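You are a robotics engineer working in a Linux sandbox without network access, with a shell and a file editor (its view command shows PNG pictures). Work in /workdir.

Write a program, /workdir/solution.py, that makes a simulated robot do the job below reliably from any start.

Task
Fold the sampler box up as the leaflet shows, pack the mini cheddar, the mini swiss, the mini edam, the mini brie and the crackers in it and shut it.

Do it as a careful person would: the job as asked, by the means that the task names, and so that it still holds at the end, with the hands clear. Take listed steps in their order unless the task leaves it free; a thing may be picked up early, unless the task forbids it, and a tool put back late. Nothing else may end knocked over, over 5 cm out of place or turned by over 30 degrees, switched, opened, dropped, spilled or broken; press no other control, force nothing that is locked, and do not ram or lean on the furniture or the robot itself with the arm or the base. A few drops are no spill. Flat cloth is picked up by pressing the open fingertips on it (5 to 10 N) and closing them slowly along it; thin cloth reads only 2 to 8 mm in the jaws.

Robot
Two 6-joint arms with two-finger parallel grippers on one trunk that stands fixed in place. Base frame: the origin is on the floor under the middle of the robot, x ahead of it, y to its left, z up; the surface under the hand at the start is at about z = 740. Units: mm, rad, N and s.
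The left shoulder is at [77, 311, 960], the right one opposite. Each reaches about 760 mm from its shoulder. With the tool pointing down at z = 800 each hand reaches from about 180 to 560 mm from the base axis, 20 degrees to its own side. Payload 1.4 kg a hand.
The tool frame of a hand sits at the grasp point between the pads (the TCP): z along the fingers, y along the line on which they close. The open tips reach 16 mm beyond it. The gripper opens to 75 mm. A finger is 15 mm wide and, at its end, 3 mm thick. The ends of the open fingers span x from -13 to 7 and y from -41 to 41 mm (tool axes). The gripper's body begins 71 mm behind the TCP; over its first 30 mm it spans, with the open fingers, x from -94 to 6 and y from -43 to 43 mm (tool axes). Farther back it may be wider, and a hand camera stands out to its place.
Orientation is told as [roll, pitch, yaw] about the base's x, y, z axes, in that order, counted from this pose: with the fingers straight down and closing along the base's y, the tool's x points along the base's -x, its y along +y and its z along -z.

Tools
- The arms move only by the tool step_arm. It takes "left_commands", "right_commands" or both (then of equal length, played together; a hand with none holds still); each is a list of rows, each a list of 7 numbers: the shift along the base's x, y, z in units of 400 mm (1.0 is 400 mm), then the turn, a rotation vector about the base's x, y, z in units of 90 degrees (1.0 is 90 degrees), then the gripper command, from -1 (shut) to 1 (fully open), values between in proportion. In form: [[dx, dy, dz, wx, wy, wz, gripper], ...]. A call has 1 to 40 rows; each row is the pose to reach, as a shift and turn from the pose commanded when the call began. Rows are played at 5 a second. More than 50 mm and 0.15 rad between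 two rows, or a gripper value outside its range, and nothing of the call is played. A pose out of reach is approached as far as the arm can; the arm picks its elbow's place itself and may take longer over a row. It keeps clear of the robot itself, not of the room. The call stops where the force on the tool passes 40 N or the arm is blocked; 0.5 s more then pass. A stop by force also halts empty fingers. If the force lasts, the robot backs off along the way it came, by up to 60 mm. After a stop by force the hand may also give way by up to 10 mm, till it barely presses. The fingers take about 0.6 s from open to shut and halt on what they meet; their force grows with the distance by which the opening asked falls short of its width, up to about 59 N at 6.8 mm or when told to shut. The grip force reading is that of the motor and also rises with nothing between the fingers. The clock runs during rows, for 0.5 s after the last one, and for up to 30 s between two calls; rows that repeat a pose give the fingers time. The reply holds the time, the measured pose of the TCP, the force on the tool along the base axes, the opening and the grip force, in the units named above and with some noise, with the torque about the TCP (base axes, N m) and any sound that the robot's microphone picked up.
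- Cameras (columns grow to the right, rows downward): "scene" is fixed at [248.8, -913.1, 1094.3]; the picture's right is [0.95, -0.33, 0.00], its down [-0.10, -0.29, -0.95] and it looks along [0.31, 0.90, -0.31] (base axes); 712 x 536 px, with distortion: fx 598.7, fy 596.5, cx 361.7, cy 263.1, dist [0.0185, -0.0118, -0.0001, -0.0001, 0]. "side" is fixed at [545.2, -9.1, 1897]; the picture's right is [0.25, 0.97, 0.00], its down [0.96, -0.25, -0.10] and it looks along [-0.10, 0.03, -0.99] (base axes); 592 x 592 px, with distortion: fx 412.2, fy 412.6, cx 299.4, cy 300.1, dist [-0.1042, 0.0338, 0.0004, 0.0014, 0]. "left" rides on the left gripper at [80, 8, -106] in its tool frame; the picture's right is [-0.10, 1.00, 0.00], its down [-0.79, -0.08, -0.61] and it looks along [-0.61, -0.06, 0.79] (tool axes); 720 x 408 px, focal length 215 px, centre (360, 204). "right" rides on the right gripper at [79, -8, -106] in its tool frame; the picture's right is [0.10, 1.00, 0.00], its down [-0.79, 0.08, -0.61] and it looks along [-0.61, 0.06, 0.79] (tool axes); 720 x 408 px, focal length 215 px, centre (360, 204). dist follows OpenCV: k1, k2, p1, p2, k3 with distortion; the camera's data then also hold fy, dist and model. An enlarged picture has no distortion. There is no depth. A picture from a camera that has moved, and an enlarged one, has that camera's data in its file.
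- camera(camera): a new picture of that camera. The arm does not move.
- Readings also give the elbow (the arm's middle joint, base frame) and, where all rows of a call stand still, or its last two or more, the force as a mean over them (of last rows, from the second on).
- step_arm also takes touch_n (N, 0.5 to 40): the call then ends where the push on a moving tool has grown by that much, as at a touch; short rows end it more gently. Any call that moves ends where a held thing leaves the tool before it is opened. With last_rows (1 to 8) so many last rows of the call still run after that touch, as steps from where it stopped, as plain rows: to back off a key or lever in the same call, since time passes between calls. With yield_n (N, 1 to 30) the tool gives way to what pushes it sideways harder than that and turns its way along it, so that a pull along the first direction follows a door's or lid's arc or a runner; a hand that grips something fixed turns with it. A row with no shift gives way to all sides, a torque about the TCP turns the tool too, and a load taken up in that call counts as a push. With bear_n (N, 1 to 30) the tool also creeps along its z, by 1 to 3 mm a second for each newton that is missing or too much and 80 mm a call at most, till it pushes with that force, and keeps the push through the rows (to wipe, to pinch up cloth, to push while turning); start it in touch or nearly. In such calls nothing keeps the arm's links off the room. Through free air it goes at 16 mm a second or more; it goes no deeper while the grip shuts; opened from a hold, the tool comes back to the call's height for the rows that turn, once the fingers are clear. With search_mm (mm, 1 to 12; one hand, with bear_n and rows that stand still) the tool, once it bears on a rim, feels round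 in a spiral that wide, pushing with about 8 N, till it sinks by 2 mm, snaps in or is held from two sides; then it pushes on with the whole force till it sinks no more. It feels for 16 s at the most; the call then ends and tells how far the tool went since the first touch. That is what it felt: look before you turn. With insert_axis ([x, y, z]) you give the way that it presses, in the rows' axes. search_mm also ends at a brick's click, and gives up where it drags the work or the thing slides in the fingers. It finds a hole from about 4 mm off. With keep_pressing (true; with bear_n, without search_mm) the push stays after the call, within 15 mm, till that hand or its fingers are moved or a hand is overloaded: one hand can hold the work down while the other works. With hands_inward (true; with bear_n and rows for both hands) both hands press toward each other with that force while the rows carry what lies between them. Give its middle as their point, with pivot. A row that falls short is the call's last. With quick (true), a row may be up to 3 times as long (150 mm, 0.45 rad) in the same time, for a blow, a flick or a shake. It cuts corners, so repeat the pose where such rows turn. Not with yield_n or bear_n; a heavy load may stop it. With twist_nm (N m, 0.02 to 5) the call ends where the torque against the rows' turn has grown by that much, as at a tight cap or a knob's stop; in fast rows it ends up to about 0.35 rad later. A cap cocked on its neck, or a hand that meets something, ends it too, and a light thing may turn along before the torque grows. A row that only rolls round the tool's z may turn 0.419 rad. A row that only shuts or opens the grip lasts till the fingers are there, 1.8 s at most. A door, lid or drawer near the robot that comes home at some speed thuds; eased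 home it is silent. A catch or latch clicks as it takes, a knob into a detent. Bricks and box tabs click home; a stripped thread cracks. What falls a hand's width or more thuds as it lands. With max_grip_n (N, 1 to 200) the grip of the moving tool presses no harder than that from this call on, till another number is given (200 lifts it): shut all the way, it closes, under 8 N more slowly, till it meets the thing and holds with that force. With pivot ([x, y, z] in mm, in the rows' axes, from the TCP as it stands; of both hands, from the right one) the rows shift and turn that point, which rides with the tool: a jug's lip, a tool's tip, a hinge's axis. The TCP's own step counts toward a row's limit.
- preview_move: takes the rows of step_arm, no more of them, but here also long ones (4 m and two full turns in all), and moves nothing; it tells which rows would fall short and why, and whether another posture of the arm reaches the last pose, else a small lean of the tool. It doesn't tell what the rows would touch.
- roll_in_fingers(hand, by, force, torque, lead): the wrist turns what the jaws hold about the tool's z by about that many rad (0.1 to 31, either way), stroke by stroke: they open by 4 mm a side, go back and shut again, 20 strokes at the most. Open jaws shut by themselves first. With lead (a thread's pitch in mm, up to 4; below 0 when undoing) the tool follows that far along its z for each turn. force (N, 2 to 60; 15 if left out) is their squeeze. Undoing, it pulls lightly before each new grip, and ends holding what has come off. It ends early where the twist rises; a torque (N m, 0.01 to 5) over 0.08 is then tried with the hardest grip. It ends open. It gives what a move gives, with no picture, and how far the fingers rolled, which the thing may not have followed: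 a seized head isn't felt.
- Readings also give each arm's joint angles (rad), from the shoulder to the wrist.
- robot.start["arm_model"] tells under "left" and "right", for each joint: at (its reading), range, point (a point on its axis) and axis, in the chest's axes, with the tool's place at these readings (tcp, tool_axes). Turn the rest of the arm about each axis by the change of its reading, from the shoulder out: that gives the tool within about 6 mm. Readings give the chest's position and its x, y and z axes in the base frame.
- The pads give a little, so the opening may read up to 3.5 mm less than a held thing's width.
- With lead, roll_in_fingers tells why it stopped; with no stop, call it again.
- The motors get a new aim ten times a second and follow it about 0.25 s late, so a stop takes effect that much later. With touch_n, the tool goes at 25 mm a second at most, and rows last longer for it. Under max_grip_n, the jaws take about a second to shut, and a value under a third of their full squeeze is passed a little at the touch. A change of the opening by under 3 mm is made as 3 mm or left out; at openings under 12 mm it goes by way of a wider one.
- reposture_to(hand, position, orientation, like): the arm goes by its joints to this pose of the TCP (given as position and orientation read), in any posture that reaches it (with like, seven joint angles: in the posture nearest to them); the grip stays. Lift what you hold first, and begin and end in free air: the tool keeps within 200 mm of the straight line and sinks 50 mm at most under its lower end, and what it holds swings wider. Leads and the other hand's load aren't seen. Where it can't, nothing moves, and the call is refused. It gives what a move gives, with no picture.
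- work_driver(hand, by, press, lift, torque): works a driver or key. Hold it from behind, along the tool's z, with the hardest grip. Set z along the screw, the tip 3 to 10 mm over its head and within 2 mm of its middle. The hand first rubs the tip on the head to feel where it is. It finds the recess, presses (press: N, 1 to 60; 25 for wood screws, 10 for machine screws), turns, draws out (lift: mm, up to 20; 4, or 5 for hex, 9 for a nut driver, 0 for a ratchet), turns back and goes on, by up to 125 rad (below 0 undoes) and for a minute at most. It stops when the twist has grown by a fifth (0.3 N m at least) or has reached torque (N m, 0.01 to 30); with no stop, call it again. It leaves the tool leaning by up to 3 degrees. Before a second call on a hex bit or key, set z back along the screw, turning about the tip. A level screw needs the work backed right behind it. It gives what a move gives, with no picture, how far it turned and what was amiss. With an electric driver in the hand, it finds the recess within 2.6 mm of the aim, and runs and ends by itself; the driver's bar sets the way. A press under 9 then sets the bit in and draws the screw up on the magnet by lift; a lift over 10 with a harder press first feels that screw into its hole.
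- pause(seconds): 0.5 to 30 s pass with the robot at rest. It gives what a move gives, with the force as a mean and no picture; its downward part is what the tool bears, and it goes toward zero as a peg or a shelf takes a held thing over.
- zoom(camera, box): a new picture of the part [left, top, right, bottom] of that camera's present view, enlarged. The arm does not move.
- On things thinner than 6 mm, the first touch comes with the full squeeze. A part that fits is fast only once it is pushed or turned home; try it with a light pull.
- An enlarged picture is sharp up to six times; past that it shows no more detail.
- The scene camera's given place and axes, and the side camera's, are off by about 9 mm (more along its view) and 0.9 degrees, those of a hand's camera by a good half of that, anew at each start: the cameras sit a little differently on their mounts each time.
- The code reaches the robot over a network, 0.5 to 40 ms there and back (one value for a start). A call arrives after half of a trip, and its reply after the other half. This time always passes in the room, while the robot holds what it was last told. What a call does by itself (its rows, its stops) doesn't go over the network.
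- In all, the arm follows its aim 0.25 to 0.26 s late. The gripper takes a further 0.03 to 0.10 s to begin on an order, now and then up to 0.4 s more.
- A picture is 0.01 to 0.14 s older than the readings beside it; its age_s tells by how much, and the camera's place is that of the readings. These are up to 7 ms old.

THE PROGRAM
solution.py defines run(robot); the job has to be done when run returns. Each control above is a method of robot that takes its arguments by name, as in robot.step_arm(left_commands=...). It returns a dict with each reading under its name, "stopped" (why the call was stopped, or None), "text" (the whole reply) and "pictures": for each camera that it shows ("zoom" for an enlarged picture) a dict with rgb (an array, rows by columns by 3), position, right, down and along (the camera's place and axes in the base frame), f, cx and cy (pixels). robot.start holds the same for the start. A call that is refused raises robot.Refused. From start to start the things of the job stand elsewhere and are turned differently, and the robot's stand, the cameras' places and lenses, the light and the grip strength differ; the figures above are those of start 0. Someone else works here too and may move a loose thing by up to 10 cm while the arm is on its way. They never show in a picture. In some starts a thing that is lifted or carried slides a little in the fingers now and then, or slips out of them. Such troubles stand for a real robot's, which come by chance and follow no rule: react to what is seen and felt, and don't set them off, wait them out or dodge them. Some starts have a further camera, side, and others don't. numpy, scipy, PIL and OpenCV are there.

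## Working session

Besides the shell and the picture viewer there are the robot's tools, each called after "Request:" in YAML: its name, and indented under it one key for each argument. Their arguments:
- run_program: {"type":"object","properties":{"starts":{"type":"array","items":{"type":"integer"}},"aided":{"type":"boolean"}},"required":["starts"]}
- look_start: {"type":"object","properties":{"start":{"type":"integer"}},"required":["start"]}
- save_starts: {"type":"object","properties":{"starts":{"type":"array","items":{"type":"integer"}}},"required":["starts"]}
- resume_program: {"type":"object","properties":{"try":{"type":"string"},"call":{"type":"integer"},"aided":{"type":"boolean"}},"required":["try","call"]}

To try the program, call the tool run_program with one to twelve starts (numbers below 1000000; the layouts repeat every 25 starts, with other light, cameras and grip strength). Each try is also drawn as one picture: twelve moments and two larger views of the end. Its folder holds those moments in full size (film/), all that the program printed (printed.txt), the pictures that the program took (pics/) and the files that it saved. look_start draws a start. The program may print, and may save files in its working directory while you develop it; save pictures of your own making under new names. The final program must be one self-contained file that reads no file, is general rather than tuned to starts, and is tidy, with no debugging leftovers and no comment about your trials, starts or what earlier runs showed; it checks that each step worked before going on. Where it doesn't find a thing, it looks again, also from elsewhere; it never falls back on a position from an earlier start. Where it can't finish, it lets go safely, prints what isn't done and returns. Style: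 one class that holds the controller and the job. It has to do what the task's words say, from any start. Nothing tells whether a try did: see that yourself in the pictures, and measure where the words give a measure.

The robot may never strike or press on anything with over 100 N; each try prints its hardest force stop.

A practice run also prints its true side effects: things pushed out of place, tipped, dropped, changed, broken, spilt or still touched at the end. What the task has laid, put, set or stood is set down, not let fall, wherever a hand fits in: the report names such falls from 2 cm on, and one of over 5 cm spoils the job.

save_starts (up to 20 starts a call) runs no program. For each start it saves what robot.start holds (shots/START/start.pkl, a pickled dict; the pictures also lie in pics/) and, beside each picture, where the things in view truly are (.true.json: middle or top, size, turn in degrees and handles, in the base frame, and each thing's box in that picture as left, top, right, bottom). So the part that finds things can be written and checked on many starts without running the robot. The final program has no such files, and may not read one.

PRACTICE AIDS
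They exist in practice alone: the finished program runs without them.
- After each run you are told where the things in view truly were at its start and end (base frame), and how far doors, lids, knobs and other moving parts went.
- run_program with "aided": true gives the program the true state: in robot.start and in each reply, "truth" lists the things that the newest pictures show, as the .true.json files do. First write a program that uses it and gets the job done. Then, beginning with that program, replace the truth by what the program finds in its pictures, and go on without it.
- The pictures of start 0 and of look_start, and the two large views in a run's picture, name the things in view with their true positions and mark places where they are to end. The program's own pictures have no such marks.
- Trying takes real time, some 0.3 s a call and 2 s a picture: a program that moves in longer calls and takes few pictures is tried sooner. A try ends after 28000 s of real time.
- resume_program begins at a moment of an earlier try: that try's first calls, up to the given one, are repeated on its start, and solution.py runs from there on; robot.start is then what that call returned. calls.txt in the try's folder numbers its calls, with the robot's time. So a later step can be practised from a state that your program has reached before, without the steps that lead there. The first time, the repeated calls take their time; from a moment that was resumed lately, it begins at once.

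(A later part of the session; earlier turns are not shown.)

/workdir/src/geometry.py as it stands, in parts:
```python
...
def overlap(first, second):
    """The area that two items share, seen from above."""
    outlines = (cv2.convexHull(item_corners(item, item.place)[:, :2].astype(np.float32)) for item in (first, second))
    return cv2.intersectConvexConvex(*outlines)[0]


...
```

Request:
run_program:
  starts: [18,38,69,99,103,143,163,194,224,228]
  aided: true

```text
start 18: the program ran to its end; ended at 447 s after 442 calls; force stops 0; side effects: none; picture: runs/102_start18/film.png
truly, at the start (base frame, mm): sampler box middle [457.0, 105.0, 741.0], turned 176.0 degrees; mini cheddar middle [676.0, 394.0, 751.0], turned 152.0 degrees; sampler box inside top [457.0, 104.0, 743.0], turned 176.0 degrees; mini swiss middle [365.0, -425.0, 751.0], turned 167.0 degrees; mini edam middle [548.0, 463.0, 751.0], turned -150.0 degrees; mini brie middle [418.0, 430.0, 751.0], turned -96.0 degrees; crackers middle [545.0, -354.0, 751.0], turned -103.0 degrees; sampler box lid flap middle [428.0, -263.0, 741.0], turned to 0.0 degrees (shut 90.0, open 0.0); sampler box right lid wing middle [324.0, -140.0, 741.0], turned to 0.0 degrees (shut 90.0, open 0.0); sampler box lid middle [437.0, -145.0, 741.0], turned to 0.0 degrees (shut 90.0, open 0.0); sampler box right front ear middle [344.0, 242.0, 741.0], turned to -0.0 degrees (shut 90.0, open 0.0); sampler box inner wall middle [471.0, 292.0, 741.0], turned to 0.0 degrees (shut 90.0, open 0.0); sampler box wall top middle [469.0, 263.0, 741.0], turned to -0.0 degrees (shut 90.0, open 0.0); sampler box left lid wing middle [550.0, -158.0, 741.0], turned to 0.0 degrees (shut 90.0, open 0.0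); sampler box front wall middle [467.0, 233.0, 741.0], turned to -0.0 degrees (shut 90.0, open 0.0)
truly, at the end (base frame, mm): sampler box middle [457.0, 105.0, 741.0], turned 176.0 degrees; mini cheddar middle [676.0, 394.0, 751.0], turned 152.0 degrees; sampler box inside top [457.0, 104.0, 743.0], turned 176.0 degrees; mini swiss middle [365.0, -425.0, 751.0], turned 167.0 degrees; mini edam middle [548.0, 463.0, 751.0], turned -150.0 degrees; mini brie middle [418.0, 430.0, 751.0], turned -96.0 degrees; crackers middle [547.0, -345.0, 751.0], turned -104.0 degrees; sampler box lid flap middle [428.0, -263.0, 741.0], turned to 0.0 degrees (shut 90.0, open 0.0); sampler box left lid wing middle [550.0, -158.0, 741.0], turned to 0.0 degrees (shut 90.0, open 0.0); sampler box lid middle [437.0, -145.0, 741.0], turned to 0.0 degrees (shut 90.0, open 0.0); sampler box right lid wing middle [324.0, -140.0, 741.0], turned to 0.0 degrees (shut 90.0, open 0.0); sampler box right front ear middle [344.0, 242.0, 741.0], turned to -0.0 degrees (shut 90.0, open 0.0); sampler box left back ear middle [570.0, -31.0, 741.0], turned to 0.0 degrees (shut 90.0, open 0.0); sampler box back wall middle [447.0, -23.0, 741.0], turned to -0.0 degrees (shut 90.0, open 0.0); sampler box inner wall middle [471.0, 292.0, 741.0], turned to 0.0 degrees (shut 90.0, open 0.0); sampler box wall top middle [469.0, 263.0, 741.0], turned to -0.0 degrees (shut 90.0, open 0.0)
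truly, parts that move: sampler box lid flap turns from 90 (shut) to 0 (open) degrees: 0 at the start, 0 to 0 on the way, 0 at the end; sampler box right lid wing turns from 90 (shut) to 0 (open) degrees: 0 at the start, 0 to 0 on the way, 0 at the end; sampler box lid turns from 90 (shut) to 0 (open) degrees: 0 at the start, 0 to 0 on the way, 0 at the end; sampler box right front ear turns from 90 (shut) to 0 (open) degrees: -0 at the start, -0 to -0 on the way, -0 at the end; sampler box inner wall turns from 90 (shut) to 0 (open) degrees: 0 at the start, 0 to 0 on the way, 0 at the end; sampler box wall top turns from 90 (shut) to 0 (open) degrees: -0 at the start, -0 to -0 on the way, -0 at the end; sampler box left lid wing turns from 90 (shut) to 0 (open) degrees: 0 at the start, 0 to 0 on the way, 0 at the end; sampler box front wall turns from 90 (shut) to 0 (open) degrees: -0 at the start, -0 to -0 on the way, -0 at the end

start 38: the program ran to its end; ended at 120 s after 121 calls; force stops 0; side effects: mini crackers broken; mini crackers is still touched; picture: runs/102_start38/film.png
truly, at the start (base frame, mm): sampler box middle [457.0, 7.0, 741.0], turned 156.0 degrees; mini cheddar middle [538.0, 316.0, 751.0], turned 102.0 degrees; sampler box inside top [456.0, 5.0, 743.0], turned 156.0 degrees; mini swiss middle [415.0, -426.0, 751.0], turned -148.0 degrees; mini edam middle [430.0, 365.0, 751.0], turned -24.0 degrees; mini brie middle [730.0, 206.0, 751.0], turned -147.0 degrees; crackers middle [516.0, -585.0, 751.0], turned 32.0 degrees; sampler box right lid wing middle [249.0, -179.0, 741.0], turned to 0.0 degrees (shut 90.0, open 0.0); sampler box right back ear middle [292.0, -59.0, 741.0], turned to 0.0 degrees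 (shut 90.0, open 0.0); sampler box lid middle [353.0, -222.0, 741.0], turned to 0.0 degrees (shut 90.0, open 0.0); sampler box back wall middle [404.0, -110.0, 741.0], turned to -0.0 degrees (shut 90.0, open 0.0); sampler box lid flap middle [304.0, -330.0, 741.0], turned to 0.0 degrees (shut 90.0, open 0.0); sampler box right side middle [345.0, 57.0, 741.0], turned to 0.0 degrees (shut 90.0, open 0.0); sampler box left lid wing middle [455.0, -272.0, 741.0], turned to 0.0 degrees (shut 90.0, open 0.0); sampler box left back ear middle [516.0, -160.0, 741.0], turned to 0.0 degrees (shut 90.0, open 0.0); sampler box left side middle [569.0, -44.0, 741.0], turned to 0.0 degrees (shut 90.0, open 0.0)
truly, at the end (base frame, mm): sampler box middle [457.0, 7.0, 741.0], turned 156.0 degrees; mini cheddar middle [538.0, 316.0, 751.0], turned 102.0 degrees; sampler box inside top [456.0, 5.0, 743.0], turned 156.0 degrees; mini swiss middle [415.0, -426.0, 751.0], turned -148.0 degrees; mini edam middle [430.0, 365.0, 751.0], turned -24.0 degrees; mini brie middle [730.0, 206.0, 751.0], turned -147.0 degrees; crackers middle [516.0, -587.0, 751.0], turned 30.0 degrees; sampler box left lid wing middle [455.0, -272.0, 741.0], turned to 0.0 degrees (shut 90.0, open 0.0); sampler box lid flap middle [304.0, -330.0, 741.0], turned to 0.0 degrees (shut 90.0, open 0.0); sampler box right front ear middle [398.0, 174.0, 741.0], turned to -0.0 degrees (shut 90.0, open 0.0); sign rest middle [425.0, -960.0, 749.0], turned -90.0 degrees; tasting sign middle [424.0, -960.0, 781.0], turned -90.0 degrees; sampler box lid middle [353.0, -222.0, 741.0], turned to 0.0 degrees (shut 90.0, open 0.0); toothpick pot middle [340.0, -950.0, 772.0], turned -90.0 degrees; sampler box inner wall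 middle [535.0, 177.0, 741.0], turned to 0.0 degrees (shut 90.0, open 0.0); sampler box right side middle [345.0, 57.0, 741.0], turned to 0.0 degrees (shut 90.0, open 0.0)
truly, parts that move: sampler box right lid wing turns from 90 (shut) to 0 (open) degrees: 0 at the start, 0 to 0 on the way, 0 at the end; sampler box right back ear turns from 90 (shut) to 0 (open) degrees: 0 at the start, 0 to 0 on the way, 0 at the end; sampler box lid turns from 90 (shut) to 0 (open) degrees: 0 at the start, 0 to 0 on the way, 0 at the end; sampler box back wall turns from 90 (shut) to 0 (open) degrees: -0 at the start, -0 to -0 on the way, -0 at the end; sampler box lid flap turns from 90 (shut) to 0 (open) degrees: 0 at the start, 0 to 0 on the way, 0 at the end; sampler box right side turns from 90 (shut) to 0 (open) degrees: 0 at the start, 0 to 0 on the way, 0 at the end; sampler box left lid wing turns from 90 (shut) to 0 (open) degrees: 0 at the start, 0 to 0 on the way, 0 at the end; sampler box left back ear turns from 90 (shut) to 0 (open) degrees: 0 at the start, 0 to 0 on the way, 0 at the end

start 69: the program ran to its end; ended at 139 s after 135 calls; force stops 0; side effects: mini crackers broken; mini crackers is still touched; picture: runs/102_start69/film.png
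truly, at the start (base frame, mm): sampler box middle [506.0, 1.0, 741.0], turned 157.0 degrees; mini cheddar middle [639.0, 392.0, 751.0], turned 159.0 degrees; sampler box inside top [506.0, 0.0, 743.0], turned 157.0 degrees; mini swiss middle [330.0, -472.0, 751.0], turned -166.0 degrees; mini edam middle [446.0, 339.0, 751.0], turned -97.0 degrees; mini brie middle [657.0, 257.0, 751.0], turned -32.0 degrees; crackers middle [480.0, -558.0, 751.0], turned -160.0 degrees; sampler box lid flap middle [362.0, -339.0, 741.0], turned to 0.0 degrees (shut 90.0, open 0.0); sampler box lid middle [408.0, -230.0, 741.0], turned to 0.0 degrees (shut 90.0, open 0.0); sampler box right lid wing middle [303.0, -189.0, 741.0], turned to 0.0 degrees (shut 90.0, open 0.0); sampler box left lid wing middle [511.0, -278.0, 741.0], turned to 0.0 degrees (shut 90.0, open 0.0); sampler box right front ear middle [443.0, 167.0, 741.0], turned to -0.0 degrees (shut 90.0, open 0.0)
truly, at the end (base frame, mm): sampler box middle [506.0, 1.0, 741.0], turned 157.0 degrees; mini cheddar middle [639.0, 392.0, 751.0], turned 159.0 degrees; sampler box inside top [506.0, 0.0, 743.0], turned 157.0 degrees; mini swiss middle [330.0, -472.0, 751.0], turned -166.0 degrees; mini edam middle [446.0, 339.0, 751.0], turned -97.0 degrees; mini brie middle [657.0, 257.0, 751.0], turned -32.0 degrees; crackers middle [525.0, -509.0, 751.0], turned -161.0 degrees; sampler box left lid wing middle [511.0, -278.0, 741.0], turned to 0.0 degrees (shut 90.0, open 0.0); sampler box lid flap middle [362.0, -339.0, 741.0], turned to 0.0 degrees (shut 90.0, open 0.0); sampler box lid middle [408.0, -230.0, 741.0], turned to 0.0 degrees (shut 90.0, open 0.0); sampler box left back ear middle [570.0, -164.0,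 741.0], turned to 0.0 degrees (shut 90.0, open 0.0); sampler box right lid wing middle [303.0, -189.0, 741.0], turned to 0.0 degrees (shut 90.0, open 0.0); sampler box back wall middle [456.0, -117.0, 741.0], turned to -0.0 degrees (shut 90.0, open 0.0); sampler box right front ear middle [443.0, 167.0, 741.0], turned to -0.0 degrees (shut 90.0, open 0.0)
truly, parts that move: sampler box lid flap turns from 90 (shut) to 0 (open) degrees: 0 at the start, 0 to 0 on the way, 0 at the end; sampler box lid turns from 90 (shut) to 0 (open) degrees: 0 at the start, 0 to 0 on the way, 0 at the end; sampler box right lid wing turns from 90 (shut) to 0 (open) degrees: 0 at the start, 0 to 0 on the way, 0 at the end; sampler box left lid wing turns from 90 (shut) to 0 (open) degrees: 0 at the start, 0 to 0 on the way, 0 at the end; sampler box right front ear turns from 90 (shut) to 0 (open) degrees: -0 at the start, -0 to -0 on the way, -0 at the end; sampler box back wall turns from 90 (shut) to 0 (open) degrees: -0 at the start, -0 to -0 on the way, -0 at the end; sampler box right back ear turns from 90 (shut) to 0 (open) degrees: 0 at the start, 0 to 0 on the way, 0 at the end; sampler box right side turns from 90 (shut) to 0 (open) degrees: 0 at the start, 0 to 0 on the way, 0 at the end

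start 99: the program ran to its end; ended at 92 s after 94 calls; force stops 0; side effects: mini crackers broken; mini crackers is still touched; picture: runs/102_start99/film.png
truly, at the start (base frame, mm): sampler box middle [364.0, -15.0, 741.0], turned -162.0 degrees; mini cheddar middle [598.0, 275.0, 751.0], turned 114.0 degrees; sampler box inside top [365.0, -16.0, 743.0], turned -162.0 degrees; mini swiss middle [339.0, -575.0, 751.0], turned -67.0 degrees; mini edam middle [360.0, 285.0, 751.0], turned 144.0 degrees; mini brie middle [564.0, 154.0, 751.0], turned 97.0 degrees; crackers middle [543.0, -467.0, 751.0], turned -159.0 degrees; sampler box right back ear middle [286.0, -174.0, 741.0], turned to 0.0 degrees (shut 90.0, open 0.0); sampler box right lid wing middle [335.0, -292.0, 741.0], turned to 0.0 degrees (shut 90.0, open 0.0); sampler box back wall middle [404.0, -137.0, 741.0], turned to -0.0 degrees (shut 90.0, open 0.0); sampler box lid middle [442.0, -254.0, 741.0], turned to 0.0 degrees (shut 90.0, open 0.0); sampler box right side middle [247.0, -52.0, 741.0], turned to 0.0 degrees (shut 90.0, open 0.0); sampler box left back ear middle [521.0, -98.0, 741.0], turned to 0.0 degrees (shut 90.0, open 0.0); sampler box left lid wing middle [550.0, -222.0, 741.0], turned to 0.0 degrees (shut 90.0, open 0.0); sampler box lid flap middle [478.0, -366.0, 741.0], turned to 0.0 degrees (shut 90.0, open 0.0); sampler box left side middle [481.0, 23.0, 741.0], turned to 0.0 degrees (shut 90.0, open 0.0)
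truly, at the end (base frame, mm): sampler box middle [364.0, -15.0, 741.0], turned -162.0 degrees; mini cheddar middle [598.0, 275.0, 751.0], turned 114.0 degrees; sampler box inside top [365.0, -16.0, 743.0], turned -162.0 degrees; mini swiss middle [339.0, -575.0, 751.0], turned -67.0 degrees; mini edam middle [360.0, 285.0, 751.0], turned 144.0 degrees; mini brie middle [564.0, 154.0, 751.0], turned 97.0 degrees; crackers middle [541.0, -464.0, 751.0], turned -158.0 degrees; sampler box lid flap middle [478.0, -366.0, 741.0], turned to 0.0 degrees (shut 90.0, open 0.0); sampler box lid middle [442.0, -254.0, 741.0], turned to 0.0 degrees (shut 90.0, open 0.0); sampler box left lid wing middle [550.0, -222.0, 741.0], turned to 0.0 degrees (shut 90.0, open 0.0); sampler box right lid wing middle [335.0, -292.0, 741.0], turned to 0.0 degrees (shut 90.0, open 0.0); sampler box leaflet middle [730.0, -168.0, 873.0], turned -86.0 degrees; sampler box back wall middle [404.0, -137.0, 741.0], turned to -0.0 degrees (shut 90.0, open 0.0); sampler box left back ear middle [521.0, -98.0, 741.0], turned to 0.0 degrees (shut 90.0, open 0.0); sampler box inner wall middle [307.0, 164.0, 741.0], turned to 0.0 degrees (shut 90.0, open 0.0); sampler box right back ear middle [286.0, -174.0, 741.0], turned to 0.0 degrees (shut 90.0, open 0.0)
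truly, parts that move: sampler box right back ear turns from 90 (shut) to 0 (open) degrees: 0 at the start, 0 to 0 on the way, 0 at the end; sampler box right lid wing turns from 90 (shut) to 0 (open) degrees: 0 at the start, 0 to 0 on the way, 0 at the end; sampler box back wall turns from 90 (shut) to 0 (open) degrees: -0 at the start, -0 to -0 on the way, -0 at the end; sampler box lid turns from 90 (shut) to 0 (open) degrees: 0 at the start, 0 to 0 on the way, 0 at the end; sampler box right side turns from 90 (shut) to 0 (open) degrees: 0 at the start, 0 to 0 on the way, 0 at the end; sampler box left back ear turns from 90 (shut) to 0 (open) degrees: 0 at the start, 0 to 0 on the way, 0 at the end; sampler box left lid wing turns from 90 (shut) to 0 (open) degrees: 0 at the start, 0 to 0 on the way, 0 at the end; sampler box lid flap turns from 90 (shut) to 0 (open) degrees: 0 at the start, 0 to 0 on the way, 0 at the end

start 103: the program ran to its end; ended at 423 s after 442 calls; force stops 0; side effects: none; picture: runs/102_start103/film.png
truly, at the start (base frame, mm): sampler box middle [441.0, -62.0, 741.0], turned -166.0 degrees; mini cheddar middle [425.0, 234.0, 751.0], turned -41.0 degrees; sampler box inside top [441.0, -63.0, 743.0], turned -166.0 degrees; mini swiss middle [297.0, -288.0, 751.0], turned -74.0 degrees; mini edam middle [635.0, 233.0, 751.0], turned -65.0 degrees; mini brie middle [505.0, 339.0, 751.0], turned -116.0 degrees; crackers middle [574.0, -518.0, 751.0], turned -179.0 degrees; sampler box right side middle [322.0, -92.0, 741.0], turned to 0.0 degrees (shut 90.0, open 0.0); sampler box right back ear middle [353.0, -216.0, 741.0], turned to 0.0 degrees (shut 90.0, open 0.0); sampler box right front ear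 middle [290.0, 32.0, 741.0], turned to -0.0 degrees (shut 90.0, open 0.0); sampler box back wall middle [473.0, -186.0, 741.0], turned to -0.0 degrees (shut 90.0, open 0.0); sampler box right lid wing middle [395.0, -336.0, 741.0], turned to 0.0 degrees (shut 90.0, open 0.0); sampler box front wall middle [409.0, 63.0, 741.0], turned to -0.0 degrees (shut 90.0, open 0.0); sampler box wall top middle [402.0, 92.0, 741.0], turned to -0.0 degrees (shut 90.0, open 0.0); sampler box lid middle [503.0, -305.0, 741.0], turned to 0.0 degrees (shut 90.0, open 0.0); sampler box inner wall middle [395.0, 120.0, 741.0], turned to 0.0 degrees (shut 90.0, open 0.0)
truly, at the end (base frame, mm): sampler box middle [441.0, -62.0, 741.0], turned -166.0 degrees; mini cheddar middle [425.0, 234.0, 751.0], turned -41.0 degrees; sampler box inside top [441.0, -63.0, 743.0], turned -166.0 degrees; mini swiss middle [297.0, -288.0, 751.0], turned -74.0 degrees; mini edam middle [635.0, 233.0, 751.0], turned -65.0 degrees; mini brie middle [505.0, 339.0, 751.0], turned -116.0 degrees; crackers middle [575.0, -520.0, 751.0], turned -179.0 degrees; sampler box lid flap middle [533.0, -420.0, 741.0], turned to 0.0 degrees (shut 90.0, open 0.0); sampler box lid middle [503.0, -305.0, 741.0], turned to 0.0 degrees (shut 90.0, open 0.0); sampler box left lid wing middle [614.0, -280.0, 741.0], turned to 0.0 degrees (shut 90.0, open 0.0); sampler box right lid wing middle [395.0, -336.0, 741.0], turned to 0.0 degrees (shut 90.0, open 0.0); sampler box back wall middle [473.0, -186.0, 741.0], turned to -0.0 degrees (shut 90.0, open 0.0); sampler box left back ear middle [592.0, -155.0, 741.0], turned to 0.0 degrees (shut 90.0, open 0.0); sampler box right back ear middle [353.0, -216.0, 741.0],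 turned to 0.0 degrees (shut 90.0, open 0.0); sampler box inner wall middle [395.0, 120.0, 741.0], turned to 0.0 degrees (shut 90.0, open 0.0); sampler box leaflet middle [778.0, -161.0, 873.0], turned -90.0 degrees
truly, parts that move: sampler box right side turns from 90 (shut) to 0 (open) degrees: 0 at the start, 0 to 0 on the way, 0 at the end; sampler box right back ear turns from 90 (shut) to 0 (open) degrees: 0 at the start, 0 to 0 on the way, 0 at the end; sampler box right front ear turns from 90 (shut) to 0 (open) degrees: -0 at the start, -0 to -0 on the way, -0 at the end; sampler box back wall turns from 90 (shut) to 0 (open) degrees: -0 at the start, -0 to -0 on the way, -0 at the end; sampler box right lid wing turns from 90 (shut) to 0 (open) degrees: 0 at the start, 0 to 0 on the way, 0 at the end; sampler box front wall turns from 90 (shut) to 0 (open) degrees: -0 at the start, -0 to -0 on the way, -0 at the end; sampler box wall top turns from 90 (shut) to 0 (open) degrees: -0 at the start, -0 to -0 on the way, -0 at the end; sampler box lid turns from 90 (shut) to 0 (open) degrees: 0 at the start, 0 to 0 on the way, 0 at the end

start 143: the program ran to its end; ended at 300 s after 311 calls; force stops 0; side effects: mini crackers broken; picture: runs/102_start143/film.png
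truly, at the start (base frame, mm): sampler box middle [457.0, 105.0, 741.0], turned 176.0 degrees; mini cheddar middle [676.0, 394.0, 751.0], turned 152.0 degrees; sampler box inside top [457.0, 104.0, 743.0], turned 176.0 degrees; mini swiss middle [365.0, -425.0, 751.0], turned 167.0 degrees; mini edam middle [548.0, 463.0, 751.0], turned -150.0 degrees; mini brie middle [418.0, 430.0, 751.0], turned -96.0 degrees; crackers middle [545.0, -354.0, 751.0], turned -103.0 degrees; sampler box right front ear middle [344.0, 242.0, 741.0], turned to -0.0 degrees (shut 90.0, open 0.0); sampler box right side middle [334.0, 115.0, 741.0], turned to 0.0 degrees (shut 90.0, open 0.0); sampler box front wall middle [467.0, 233.0, 741.0], turned to -0.0 degrees (shut 90.0, open 0.0); sampler box wall top middle [469.0, 263.0, 741.0], turned to -0.0 degrees (shut 90.0, open 0.0); sampler box inner wall middle [471.0, 292.0, 741.0], turned to 0.0 degrees (shut 90.0, open 0.0); sampler box lid flap middle [428.0, -263.0, 741.0], turned to 0.0 degrees (shut 90.0, open 0.0); sampler box right back ear middle [324.0, -12.0, 741.0], turned to 0.0 degrees (shut 90.0, open 0.0); sampler box right lid wing middle [324.0, -140.0, 741.0], turned to 0.0 degrees (shut 90.0, open 0.0); sampler box left front ear middle [589.0, 223.0, 741.0], turned to -0.0 degrees (shut 90.0, open 0.0)
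truly, at the end (base frame, mm): sampler box middle [457.0, 105.0, 741.0], turned 176.0 degrees; mini cheddar middle [676.0, 394.0, 751.0], turned 152.0 degrees; sampler box inside top [457.0, 104.0, 743.0], turned 176.0 degrees; mini swiss middle [365.0, -425.0, 751.0], turned 167.0 degrees; mini edam middle [548.0, 463.0, 751.0], turned -150.0 degrees; mini brie middle [418.0, 430.0, 751.0], turned -96.0 degrees; crackers middle [551.0, -348.0, 751.0], turned -103.0 degrees; sampler box lid flap middle [428.0, -263.0, 741.0], turned to 0.0 degrees (shut 90.0, open 0.0); sampler box left lid wing middle [550.0, -158.0, 741.0], turned to 0.0 degrees (shut 90.0, open 0.0); sampler box lid middle [437.0, -145.0, 741.0], turned to 0.0 degrees (shut 90.0, open 0.0); sampler box right lid wing middle [324.0, -140.0, 741.0], turned to 0.0 degrees (shut 90.0, open 0.0); sampler box right front ear middle [344.0, 242.0, 741.0], turned to -0.0 degrees (shut 90.0, open 0.0); sampler box left back ear middle [570.0, -31.0, 741.0], turned to 0.0 degrees (shut 90.0, open 0.0); sampler box back wall middle [447.0, -23.0, 741.0], turned to -0.0 degrees (shut 90.0, open 0.0); sampler box inner wall middle [471.0, 292.0, 741.0], turned to 0.0 degrees (shut 90.0, open 0.0); sampler box wall top middle [469.0, 263.0, 741.0], turned to -0.0 degrees (shut 90.0, open 0.0)
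truly, parts that move: sampler box right front ear turns from 90 (shut) to 0 (open) degrees: -0 at the start, -0 to -0 on the way, -0 at the end; sampler box right side turns from 90 (shut) to 0 (open) degrees: 0 at the start, 0 to 0 on the way, 0 at the end; sampler box front wall turns from 90 (shut) to 0 (open) degrees: -0 at the start, -0 to -0 on the way, -0 at the end; sampler box wall top turns from 90 (shut) to 0 (open) degrees: -0 at the start, -0 to -0 on the way, -0 at the end; sampler box inner wall turns from 90 (shut) to 0 (open) degrees: 0 at the start, 0 to 0 on the way, 0 at the end; sampler box lid flap turns from 90 (shut) to 0 (open) degrees: 0 at the start, 0 to 0 on the way, 0 at the end; sampler box right back ear turns from 90 (shut) to 0 (open) degrees: 0 at the start, 0 to 0 on the way, 0 at the end; sampler box right lid wing turns from 90 (shut) to 0 (open) degrees: 0 at the start, 0 to 0 on the way, 0 at the end

start 163: the program ran to its end; ended at 98 s after 99 calls; force stops 0; side effects: mini crackers broken; picture: runs/102_start163/film.png
truly, at the start (base frame, mm): sampler box middle [457.0, 6.0, 741.0], turned 156.0 degrees; mini cheddar middle [539.0, 316.0, 751.0], turned 102.0 degrees; sampler box inside top [456.0, 5.0, 743.0], turned 156.0 degrees; mini swiss middle [415.0, -426.0, 751.0], turned -148.0 degrees; mini edam middle [431.0, 365.0, 751.0], turned -24.0 degrees; mini brie middle [730.0, 206.0, 751.0], turned -147.0 degrees; crackers middle [515.0, -585.0, 751.0], turned 32.0 degrees; sampler box right side middle [345.0, 57.0, 741.0], turned to 0.0 degrees (shut 90.0, open 0.0); sampler box right front ear middle [398.0, 173.0, 741.0], turned to -0.0 degrees (shut 90.0, open 0.0); sampler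 box right back ear middle [292.0, -59.0, 741.0], turned to 0.0 degrees (shut 90.0, open 0.0); sampler box front wall middle [510.0, 123.0, 741.0], turned to -0.0 degrees (shut 90.0, open 0.0); sampler box lid flap middle [304.0, -330.0, 741.0], turned to 0.0 degrees (shut 90.0, open 0.0); sampler box wall top middle [523.0, 150.0, 741.0], turned to -0.0 degrees (shut 90.0, open 0.0); sampler box inner wall middle [535.0, 177.0, 741.0], turned to 0.0 degrees (shut 90.0, open 0.0); sampler box back wall middle [404.0, -110.0, 741.0], turned to -0.0 degrees (shut 90.0, open 0.0); sampler box left side middle [569.0, -45.0, 741.0], turned to 0.0 degrees (shut 90.0, open 0.0)
truly, at the end (base frame, mm): sampler box middle [457.0, 6.0, 741.0], turned 156.0 degrees; mini cheddar middle [539.0, 316.0, 751.0], turned 102.0 degrees; sampler box inside top [456.0, 5.0, 743.0], turned 156.0 degrees; mini swiss middle [415.0, -426.0, 751.0], turned -148.0 degrees; mini edam middle [431.0, 365.0, 751.0], turned -24.0 degrees; mini brie middle [730.0, 206.0, 751.0], turned -147.0 degrees; crackers middle [517.0, -587.0, 751.0], turned 27.0 degrees; sampler box left lid wing middle [454.0, -272.0, 741.0], turned to 0.0 degrees (shut 90.0, open 0.0); sampler box lid flap middle [304.0, -330.0, 741.0], turned to 0.0 degrees (shut 90.0, open 0.0); sampler box right front ear middle [398.0, 173.0, 741.0], turned to -0.0 degrees (shut 90.0, open 0.0); sign rest middle [425.0, -960.0, 749.0], turned -90.0 degrees; tasting sign middle [424.0, -960.0, 781.0], turned -90.0 degrees; sampler box lid middle [353.0, -222.0, 741.0], turned to 0.0 degrees (shut 90.0, open 0.0); toothpick pot middle [340.0, -950.0, 772.0], turned -90.0 degrees; sampler box inner wall middle [535.0, 177.0, 741.0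], turned to 0.0 degrees (shut 90.0, open 0.0); sampler box left back ear middle [516.0, -161.0, 741.0], turned to 0.0 degrees (shut 90.0, open 0.0)
truly, parts that move: sampler box right side turns from 90 (shut) to 0 (open) degrees: 0 at the start, 0 to 0 on the way, 0 at the end; sampler box right front ear turns from 90 (shut) to 0 (open) degrees: -0 at the start, -0 to -0 on the way, -0 at the end; sampler box right back ear turns from 90 (shut) to 0 (open) degrees: 0 at the start, 0 to 0 on the way, 0 at the end; sampler box front wall turns from 90 (shut) to 0 (open) degrees: -0 at the start, -0 to -0 on the way, -0 at the end; sampler box lid flap turns from 90 (shut) to 0 (open) degrees: 0 at the start, 0 to 0 on the way, 0 at the end; sampler box wall top turns from 90 (shut) to 0 (open) degrees: -0 at the start, -0 to -0 on the way, -0 at the end; sampler box inner wall turns from 90 (shut) to 0 (open) degrees: 0 at the start, 0 to 0 on the way, 0 at the end; sampler box back wall turns from 90 (shut) to 0 (open) degrees: -0 at the start, -0 to -0 on the way, -0 at the end

start 194: the program ran to its end; ended at 111 s after 111 calls; force stops 0; side effects: mini crackers broken; mini crackers is still touched; picture: runs/102_start194/film.png
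truly, at the start (base frame, mm): sampler box middle [506.0, 1.0, 741.0], turned 157.0 degrees; mini cheddar middle [639.0, 392.0, 751.0], turned 159.0 degrees; sampler box inside top [506.0, 0.0, 743.0], turned 157.0 degrees; mini swiss middle [330.0, -472.0, 751.0], turned -166.0 degrees; mini edam middle [446.0, 339.0, 751.0], turned -97.0 degrees; mini brie middle [657.0, 257.0, 751.0], turned -32.0 degrees; crackers middle [480.0, -558.0, 751.0], turned -160.0 degrees; sampler box lid flap middle [362.0, -339.0, 741.0], turned to 0.0 degrees (shut 90.0, open 0.0); sampler box lid middle [408.0, -230.0, 741.0], turned to 0.0 degrees (shut 90.0, open 0.0); sampler box right lid wing middle [303.0, -189.0, 741.0], turned to 0.0 degrees (shut 90.0, open 0.0); sampler box left lid wing middle [511.0, -278.0, 741.0], turned to 0.0 degrees (shut 90.0, open 0.0); sampler box right front ear middle [443.0, 167.0, 741.0], turned to -0.0 degrees (shut 90.0, open 0.0)
truly, at the end (base frame, mm): sampler box middle [506.0, 1.0, 741.0], turned 157.0 degrees; mini cheddar middle [639.0, 392.0, 751.0], turned 159.0 degrees; sampler box inside top [506.0, 0.0, 743.0], turned 157.0 degrees; mini swiss middle [330.0, -472.0, 751.0], turned -166.0 degrees; mini edam middle [446.0, 339.0, 751.0], turned -97.0 degrees; mini brie middle [657.0, 257.0, 751.0], turned -32.0 degrees; crackers middle [481.0, -556.0, 751.0], turned -164.0 degrees; sampler box lid flap middle [362.0, -339.0, 741.0], turned to 0.0 degrees (shut 90.0, open 0.0); sampler box left lid wing middle [511.0, -278.0, 741.0], turned to 0.0 degrees (shut 90.0, open 0.0); sampler box lid middle [408.0, -230.0, 741.0], turned to 0.0 degrees (shut 90.0, open 0.0); sampler box right front ear middle [443.0, 167.0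, 741.0], turned to -0.0 degrees (shut 90.0, open 0.0); sampler box left back ear middle [570.0, -164.0, 741.0], turned to 0.0 degrees (shut 90.0, open 0.0); sign rest middle [425.0, -960.0, 749.0], turned -90.0 degrees; tasting sign middle [424.0, -960.0, 781.0], turned -90.0 degrees; sampler box right lid wing middle [303.0, -189.0, 741.0], turned to 0.0 degrees (shut 90.0, open 0.0); toothpick pot middle [340.0, -950.0, 772.0], turned -90.0 degrees
truly, parts that move: sampler box lid flap turns from 90 (shut) to 0 (open) degrees: 0 at the start, 0 to 0 on the way, 0 at the end; sampler box lid turns from 90 (shut) to 0 (open) degrees: 0 at the start, 0 to 0 on the way, 0 at the end; sampler box right lid wing turns from 90 (shut) to 0 (open) degrees: 0 at the start, 0 to 0 on the way, 0 at the end; sampler box left lid wing turns from 90 (shut) to 0 (open) degrees: 0 at the start, 0 to 0 on the way, 0 at the end; sampler box right front ear turns from 90 (shut) to 0 (open) degrees: -0 at the start, -0 to -0 on the way, -0 at the end; sampler box back wall turns from 90 (shut) to 0 (open) degrees: -0 at the start, -0 to -0 on the way, -0 at the end; sampler box right back ear turns from 90 (shut) to 0 (open) degrees: 0 at the start, 0 to 0 on the way, 0 at the end; sampler box wall top turns from 90 (shut) to 0 (open) degrees: -0 at the start, -0 to -0 on the way, -0 at the end

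start 224: the program ran to its end; ended at 203 s after 201 calls; force stops 0; side effects: mini crackers broken; mini crackers is still touched; picture: runs/102_start224/film.png
truly, at the start (base frame, mm): sampler box middle [364.0, -15.0, 741.0], turned -162.0 degrees; mini cheddar middle [598.0, 275.0, 751.0], turned 114.0 degrees; sampler box inside top [365.0, -16.0, 743.0], turned -162.0 degrees; mini swiss middle [339.0, -575.0, 751.0], turned -67.0 degrees; mini edam middle [360.0, 285.0, 751.0], turned 144.0 degrees; mini brie middle [564.0, 154.0, 751.0], turned 97.0 degrees; crackers middle [543.0, -467.0, 751.0], turned -159.0 degrees; sampler box right back ear middle [286.0, -174.0, 741.0], turned to 0.0 degrees (shut 90.0, open 0.0); sampler box back wall middle [404.0, -137.0, 741.0], turned to -0.0 degrees (shut 90.0, open 0.0); sampler box right lid wing middle [335.0, -292.0, 741.0], turned to 0.0 degrees (shut 90.0, open 0.0); sampler box lid middle [442.0, -254.0, 741.0], turned to 0.0 degrees (shut 90.0, open 0.0); sampler box right side middle [247.0, -52.0, 741.0], turned to 0.0 degrees (shut 90.0, open 0.0); sampler box left back ear middle [521.0, -98.0, 741.0], turned to 0.0 degrees (shut 90.0, open 0.0); sampler box left lid wing middle [550.0, -222.0, 741.0], turned to 0.0 degrees (shut 90.0, open 0.0); sampler box lid flap middle [478.0, -366.0, 741.0], turned to 0.0 degrees (shut 90.0, open 0.0); sampler box left side middle [481.0, 23.0, 741.0], turned to 0.0 degrees (shut 90.0, open 0.0)
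truly, at the end (base frame, mm): sampler box middle [364.0, -15.0, 741.0], turned -162.0 degrees; mini cheddar middle [598.0, 275.0, 751.0], turned 114.0 degrees; sampler box inside top [365.0, -16.0, 743.0], turned -162.0 degrees; mini swiss middle [339.0, -575.0, 751.0], turned -67.0 degrees; mini edam middle [360.0, 285.0, 751.0], turned 144.0 degrees; mini brie middle [564.0, 154.0, 751.0], turned 97.0 degrees; crackers middle [543.0, -469.0, 751.0], turned -162.0 degrees; sampler box lid flap middle [478.0, -366.0, 741.0], turned to 0.0 degrees (shut 90.0, open 0.0); sampler box lid middle [442.0, -254.0, 741.0], turned to 0.0 degrees (shut 90.0, open 0.0); sampler box left lid wing middle [550.0, -222.0, 741.0], turned to 0.0 degrees (shut 90.0, open 0.0); sampler box right lid wing middle [335.0, -292.0, 741.0], turned to 0.0 degrees (shut 90.0, open 0.0); sampler box leaflet middle [730.0, -168.0, 873.0], turned -86.0 degrees; sampler box back wall middle [404.0, -137.0, 741.0], turned to -0.0 degrees (shut 90.0, open 0.0); sampler box left back ear middle [521.0, -98.0, 741.0], turned to 0.0 degrees (shut 90.0, open 0.0); sampler box inner wall middle [307.0, 164.0, 741.0], turned to 0.0 degrees (shut 90.0, open 0.0); sampler box right back ear middle [286.0, -174.0, 741.0], turned to 0.0 degrees (shut 90.0, open 0.0)
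truly, parts that move: sampler box right back ear turns from 90 (shut) to 0 (open) degrees: 0 at the start, 0 to 0 on the way, 0 at the end; sampler box back wall turns from 90 (shut) to 0 (open) degrees: -0 at the start, -0 to -0 on the way, -0 at the end; sampler box right lid wing turns from 90 (shut) to 0 (open) degrees: 0 at the start, 0 to 0 on the way, 0 at the end; sampler box lid turns from 90 (shut) to 0 (open) degrees: 0 at the start, 0 to 0 on the way, 0 at the end; sampler box right side turns from 90 (shut) to 0 (open) degrees: 0 at the start, 0 to 0 on the way, 0 at the end; sampler box left back ear turns from 90 (shut) to 0 (open) degrees: 0 at the start, 0 to 0 on the way, 0 at the end; sampler box left lid wing turns from 90 (shut) to 0 (open) degrees: 0 at the start, 0 to 0 on the way, 0 at the end; sampler box lid flap turns from 90 (shut) to 0 (open) degrees: 0 at the start, 0 to 0 on the way, 0 at the end

start 228: the program ran to its end; ended at 100 s after 101 calls; force stops 0; side effects: mini crackers broken; mini crackers is still touched; picture: runs/102_start228/film.png
truly, at the start (base frame, mm): sampler box middle [441.0, -62.0, 741.0], turned -166.0 degrees; mini cheddar middle [425.0, 234.0, 751.0], turned -41.0 degrees; sampler box inside top [441.0, -63.0, 743.0], turned -166.0 degrees; mini swiss middle [297.0, -288.0, 751.0], turned -74.0 degrees; mini edam middle [635.0, 233.0, 751.0], turned -65.0 degrees; mini brie middle [505.0, 339.0, 751.0], turned -116.0 degrees; crackers middle [574.0, -518.0, 751.0], turned -179.0 degrees; sampler box right side middle [322.0, -92.0, 741.0], turned to 0.0 degrees (shut 90.0, open 0.0); sampler box right back ear middle [353.0, -216.0, 741.0], turned to 0.0 degrees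 (shut 90.0, open 0.0); sampler box right front ear middle [290.0, 32.0, 741.0], turned to -0.0 degrees (shut 90.0, open 0.0); sampler box back wall middle [473.0, -186.0, 741.0], turned to -0.0 degrees (shut 90.0, open 0.0); sampler box front wall middle [409.0, 63.0, 741.0], turned to -0.0 degrees (shut 90.0, open 0.0); sampler box right lid wing middle [395.0, -336.0, 741.0], turned to 0.0 degrees (shut 90.0, open 0.0); sampler box wall top middle [402.0, 92.0, 741.0], turned to -0.0 degrees (shut 90.0, open 0.0); sampler box inner wall middle [395.0, 120.0, 741.0], turned to 0.0 degrees (shut 90.0, open 0.0); sampler box lid middle [503.0, -305.0, 741.0], turned to 0.0 degrees (shut 90.0, open 0.0)
truly, at the end (base frame, mm): sampler box middle [441.0, -62.0, 741.0], turned -166.0 degrees; mini cheddar middle [425.0, 234.0, 751.0], turned -41.0 degrees; sampler box inside top [441.0, -63.0, 743.0], turned -166.0 degrees; mini swiss middle [297.0, -288.0, 751.0], turned -74.0 degrees; mini edam middle [635.0, 233.0, 751.0], turned -65.0 degrees; mini brie middle [505.0, 339.0, 751.0], turned -116.0 degrees; crackers middle [575.0, -520.0, 751.0], turned -179.0 degrees; sampler box lid flap middle [533.0, -420.0, 741.0], turned to 0.0 degrees (shut 90.0, open 0.0); sampler box lid middle [503.0, -305.0, 741.0], turned to 0.0 degrees (shut 90.0, open 0.0); sampler box left lid wing middle [614.0, -280.0, 741.0], turned to 0.0 degrees (shut 90.0, open 0.0); sampler box right lid wing middle [395.0, -336.0, 741.0], turned to 0.0 degrees (shut 90.0, open 0.0); sampler box back wall middle [473.0, -186.0, 741.0], turned to -0.0 degrees (shut 90.0, open 0.0); sampler box left back ear middle [592.0, -155.0, 741.0], turned to 0.0 degrees (shut 90.0, open 0.0); sampler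 box right back ear middle [353.0, -216.0, 741.0], turned to 0.0 degrees (shut 90.0, open 0.0); sampler box inner wall middle [395.0, 120.0, 741.0], turned to 0.0 degrees (shut 90.0, open 0.0); sampler box leaflet middle [778.0, -161.0, 873.0], turned -90.0 degrees
truly, parts that move: sampler box right side turns from 90 (shut) to 0 (open) degrees: 0 at the start, 0 to 0 on the way, 0 at the end; sampler box right back ear turns from 90 (shut) to 0 (open) degrees: 0 at the start, 0 to 0 on the way, 0 at the end; sampler box right front ear turns from 90 (shut) to 0 (open) degrees: -0 at the start, -0 to -0 on the way, -0 at the end; sampler box back wall turns from 90 (shut) to 0 (open) degrees: -0 at the start, -0 to -0 on the way, -0 at the end; sampler box front wall turns from 90 (shut) to 0 (open) degrees: -0 at the start, -0 to -0 on the way, -0 at the end; sampler box right lid wing turns from 90 (shut) to 0 (open) degrees: 0 at the start, 0 to 0 on the way, 0 at the end; sampler box wall top turns from 90 (shut) to 0 (open) degrees: -0 at the start, -0 to -0 on the way, -0 at the end; sampler box inner wall turns from 90 (shut) to 0 (open) degrees: 0 at the start, 0 to 0 on the way, 0 at the end
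```

```bash
cd /workdir
for s in 18 38 69 99 103 143 163 194 224 228; do echo "== $s $(grep -c '^[0-9]' runs/102_start$s/log.txt)"; grep '^free' runs/102_start$s/log.txt; grep '^[0-9]' runs/102_start$s/log.txt | tail -4; done
```

```text
== 18 70
free 2 5.4s 0.0/10.6 0.7s 0.0/10.5 0.7s 0.0/11.4 0.8s 0.0/10.5 0.7s 0.0/10.5
66 1.8s 40.8/5.0 0.9s 40.8/4.7
67 2.0s 39.6/5.5 0.9s 39.6/5.3
68 2.0s 39.6/5.6 0.9s 39.6/5.7
69 2.0s 39.6/5.6 0.9s 39.6/5.3
== 38 6
free 3 5.3s 0.0/11.7 0.8s 0.0/10.8 0.7s 0.0/11.2 0.7s 0.0/11.0 0.7s 0.0/11.1
2 1.9s 41.1/5.1 0.9s 41.1/4.6
3 1.7s 40.8/12.0 1.4s 39.4/4.8
4 1.9s 38.4/7.5 1.4s 38.4/5.5
5 2.4s 36.4/3.9 CRACK 0.9s 37.1/6.3
== 69 4
free 4 5.1s 0.0/0.1 0.7s 0.0/0.1 0.7s 0.0/0.0 0.8s 0.0/0.0 0.7s 0.0/0.0
free 4 5.1s 0.0/0.1 0.7s 0.0/0.1 0.8s 0.0/0.1 0.7s 0.0/0.1 0.7s 0.0/0.0
0 1.9s 40.5/7.6 0.9s 40.5/8.4
1 1.7s 41.2/3.4 0.9s 41.2/3.9
2 1.9s 40.5/7.0 0.9s 40.5/6.8
3 2.4s 36.3/16.0 CRACK 1.4s 35.1/6.1
== 99 1
free 1 5.4s 0.0/10.2 0.7s 0.0/10.9 0.7s 0.0/10.3 0.7s 0.0/10.4 0.8s 0.0/10.5
0 2.4s 37.6/13.6 1.4s 36.2/7.5 CRACK
== 103 70
free 2 5.1s 0.8/0.0 0.8s 0.8/0.0 0.7s 0.8/0.0 0.7s 0.8/0.1 0.7s 0.8/0.1
66 1.7s 39.8/4.9 0.9s 39.8/5.1
67 2.2s 39.8/5.5 stop 0.9s 39.6/5.7
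68 1.7s 39.6/5.4 0.9s 39.6/5.5
69 1.6s 40.0/2.4 0.9s 40.0/3.4
== 143 44
free 3 5.3s 0.0/11.0 0.7s 0.0/10.2 0.7s 0.0/10.9 0.7s 0.0/11.1 0.7s 0.0/10.9
40 1.8s 40.2/5.3 0.9s 40.2/5.6
41 1.7s 40.2/5.6 0.9s 40.2/5.4
42 1.9s 40.5/5.7 0.9s 40.5/5.9
43 2.3s 41.5/3.5 CRACK stop 0.9s 38.8/0.1
== 163 2
free 200 1.1s 0.0/45.7 0.8s 0.0/45.4 0.7s 0.0/45.3 0.7s 0.0/44.9 0.7s 0.0/45.1
0 1.4s 41.4/2.5 0.9s 41.4/3.0
1 1.4s 41.0/0.0 CRACK 0.9s 41.0/0.0
== 194 4
free 2 5.3s 0.0/0.1 0.7s 0.0/0.1 0.8s 0.0/0.1 0.7s 0.0/0.0 0.7s 0.0/0.1
0 1.7s 41.8/1.2 0.9s 41.8/1.6
1 2.7s 40.0/5.1 1.0s 40.0/4.6
2 2.4s 38.9/5.1 1.0s 38.9/5.2
3 2.7s 36.6/5.2 CRACK 1.0s 37.4/5.6
== 224 22
free 3 5.1s 0.7/0.2 0.7s 0.7/0.0 0.8s 0.7/0.0 0.7s 0.7/0.2 0.8s 0.7/0.0
18 2.6s 38.3/6.5 0.9s 38.3/5.8
19 2.1s 38.6/4.0 1.0s 38.6/4.3
20 1.9s 39.3/4.3 0.9s 39.3/4.4
21 2.6s 38.0/6.2 CRACK 0.9s 38.0/5.9
== 228 2
free 5 5.3s 0.0/0.1 0.7s 0.0/0.1 0.7s 0.0/0.1 0.8s 0.0/0.0 0.7s 0.0/0.0
0 2.0s 40.6/8.6 0.9s 40.6/8.9
1 2.3s 37.7/19.7 1.4s 37.9/6.6 CRACK
```

```bash
cd /workdir; for s in 18 103 143 224; do echo "== $s"; grep '^[0-9]' runs/102_start$s/log.txt | awk '{printf "%s:%s ", $2,$3}'; echo; done; grep -v '^[0-9]' runs/102_start163/log.txt; grep -i -B1 -A3 crack runs/102_start163/calls.txt | head -20; tail -5 runs/102_start163/calls.txt
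```

```text
== 18
1.8s:39.6/18.1 1.9s:41.0/3.7 2.4s:40.0/6.6 1.9s:40.2/6.1 1.8s:40.8/2.5 2.6s:39.8/6.7 1.9s:40.4/2.7 1.9s:40.2/4.3 2.0s:40.6/2.1 2.5s:39.8/6.2 2.0s:39.8/5.8 2.0s:39.8/5.2 1.9s:39.8/5.8 1.9s:39.8/5.9 1.9s:39.8/5.4 2.4s:40.2/6.5 1.9s:40.0/4.5 1.9s:40.0/5.0 1.8s:40.4/2.2 2.0s:40.2/4.1 1.9s:40.2/6.7 1.9s:40.0/4.1 2.3s:40.0/5.7 1.9s:39.8/5.8 1.9s:40.0/5.6 2.0s:40.0/5.9 2.0s:39.8/5.6 2.0s:39.8/5.6 2.0s:39.8/5.5 2.5s:40.2/5.4 1.9s:40.0/6.0 1.9s:40.4/1.7 2.5s:39.6/6.3 1.9s:39.6/6.0 1.8s:40.4/4.6 2.0s:39.6/5.9 2.0s:39.6/6.5 2.0s:39.6/6.0 1.9s:39.8/6.5 1.9s:39.8/5.0 1.7s:40.2/2.6 2.0s:40.0/4.3 2.0s:39.8/5.4 2.0s:40.8/5.2 1.9s:39.8/5.8 1.9s:39.8/5.2 1.9s:39.8/6.3 1.9s:39.8/5.5 2.0s:39.8/5.4 2.0s:39.4/3.7 1.9s:39.8/3.6 2.6s:40.6/6.6 2.0s:39.6/5.1 2.0s:39.6/5.6 1.9s:39.6/5.9 1.9s:39.6/5.9 1.9s:39.6/5.8 1.7s:40.4/2.5 1.9s:40.0/3.1 2.0s:39.8/4.2 2.0s:39.6/5.0 2.0s:39.6/6.0 2.1s:39.6/5.8 2.4s:40.0/6.6 1.9s:39.8/4.3 1.9s:39.6/5.3 1.8s:40.8/5.0 2.0s:39.6/5.5 2.0s:39.6/5.6 2.0s:39.6/5.6 
== 103
1.7s:40.4/21.1 1.7s:40.6/2.2 2.2s:39.8/5.2 1.5s:40.4/2.9 1.7s:39.9/3.8 1.7s:40.4/2.0 1.7s:39.1/8.5 1.7s:40.5/1.3 1.8s:39.6/6.1 1.7s:40.2/3.1 1.7s:39.9/4.3 1.7s:39.8/4.9 1.7s:39.8/6.0 1.7s:39.9/4.1 1.7s:39.8/4.9 1.7s:39.8/6.3 1.8s:40.5/3.4 1.7s:40.0/3.4 1.8s:38.7/13.4 1.7s:39.6/4.8 2.3s:39.8/5.4 1.8s:40.0/3.0 1.7s:39.8/3.8 1.5s:40.4/2.3 1.7s:40.2/4.8 1.7s:40.0/4.9 1.7s:39.8/4.0 2.1s:40.0/3.1 1.6s:40.4/1.3 1.7s:40.0/4.3 1.5s:40.5/3.0 1.7s:39.6/5.9 1.7s:39.8/4.9 1.7s:40.4/3.1 1.8s:40.0/4.8 1.6s:40.5/2.6 1.7s:39.4/6.0 1.7s:39.6/5.7 2.3s:39.8/5.9 1.7s:39.6/5.2 1.6s:40.0/2.1 1.7s:39.1/9.4 1.7s:40.6/2.6 1.7s:39.6/5.8 1.7s:40.4/3.6 1.7s:40.0/3.4 1.7s:39.9/5.0 1.5s:40.4/2.6 1.8s:39.1/9.1 1.7s:40.0/4.5 1.7s:40.0/5.0 1.7s:39.9/5.6 1.7s:39.9/5.0 1.7s:39.8/4.9 1.7s:39.9/6.4 1.7s:39.8/5.5 1.7s:39.8/5.4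 1.7s:39.6/5.2 1.8s:39.6/6.1 1.8s:39.6/5.7 1.7s:39.6/5.4 1.7s:39.6/6.2 1.7s:40.0/2.6 1.7s:40.5/1.4 1.5s:40.0/2.6 1.7s:39.8/3.9 1.7s:39.8/4.9 2.2s:39.8/5.5 1.7s:39.6/5.4 1.6s:40.0/2.4 
== 143
2.1s:40.2/4.2 1.7s:40.5/6.4 1.7s:40.5/6.1 1.8s:40.2/4.0 1.7s:40.2/5.7 1.8s:40.2/5.0 1.7s:40.2/5.3 1.7s:40.2/5.7 1.7s:40.2/5.6 1.7s:40.2/5.9 1.8s:40.2/5.2 1.5s:40.8/2.7 1.7s:40.0/7.2 2.3s:40.0/5.9 1.7s:40.2/5.8 1.9s:40.5/7.0 2.3s:40.0/8.0 1.7s:40.2/6.4 1.7s:40.2/6.4 1.8s:40.2/6.0 1.7s:40.2/5.6 2.0s:40.5/7.3 1.7s:40.0/7.8 1.7s:40.0/6.8 2.2s:40.5/8.0 2.3s:40.0/7.8 1.7s:40.2/6.6 1.7s:40.2/5.7 1.7s:40.2/5.5 1.7s:40.5/6.5 1.7s:40.5/6.9 1.7s:40.0/7.3 1.8s:40.0/7.1 2.3s:40.0/6.1 1.7s:40.2/7.0 1.7s:40.2/4.9 1.7s:40.2/5.8 1.7s:40.2/5.4 1.9s:40.5/6.7 1.7s:40.2/5.0 1.8s:40.2/5.3 1.7s:40.2/5.6 1.9s:40.5/5.7 2.3s:41.5/3.5 
== 224
2.5s:38.9/5.1 1.9s:40.3/4.5 2.0s:39.6/2.8 2.0s:39.9/5.6 2.0s:39.6/3.7 2.0s:39.3/5.0 2.0s:39.9/2.8 2.0s:39.6/3.7 2.0s:39.6/5.2 2.0s:39.3/5.5 2.0s:39.9/2.4 2.0s:39.6/5.1 2.0s:39.6/3.9 1.9s:39.9/2.4 2.4s:38.6/7.2 1.9s:40.3/2.8 2.6s:38.6/5.5 1.9s:38.9/2.6 2.6s:38.3/6.5 2.1s:38.6/4.0 1.9s:39.3/4.3 2.6s:38.0/6.2 
survey t=67 (451,5,156) errors 14 3.0 table 254.0
   ->
free 200 1.1s 0.0/45.7 0.8s 0.0/45.4 0.7s 0.0/45.3 0.7s 0.0/44.9 0.7s 0.0/45.1
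end t=98 calls=99 cpu=7 mb=263
95 94.1 s preview_move
96 95.0 s step_arm
97 96.1 s step_arm
98 97.5 s step_arm
99 98.4 s step_arm
```

```bash
cd /workdir; cp solution.py dev/x_grip.py; cat > solution.py <<'E'
import sys; sys.path.insert(0,'/workdir/dev')
import numpy as np
def run(robot):
    g=np.random.default_rng(1); f=open('log.txt','w'); last=[0]
    def rows(gap,n,wiggle=0,**o):
        c=[[0,0,wiggle*(i%2)/400,0,0,0,gap/37.5-1] for i in range(1,n+1)]
        r=robot.step_arm(left_commands=c,right_commands=c,**o); t=r['time_s']-last[0]; last[0]=r['time_s']
        return f"{t:.1f} {r['left_finger_gap']:.1f} {r['right_finger_gap']:.1f}"
    for i in range(90):
        cap=[1,2,7][i%3]; mode=(i//3)%3; a=g.uniform(48,60); b=g.uniform(39,42)
        o=rows(a,2,max_grip_n=200 if i%2 else cap)
        c=rows(b,*[(1,0),(4,0),(8,.5)][mode],max_grip_n=cap)
        print(cap,mode,i%2,f'{a:.1f}',o,f'{b:.1f}',c,rows(b,2,.5),file=f,flush=True)
E
```

```text
(no output)
```

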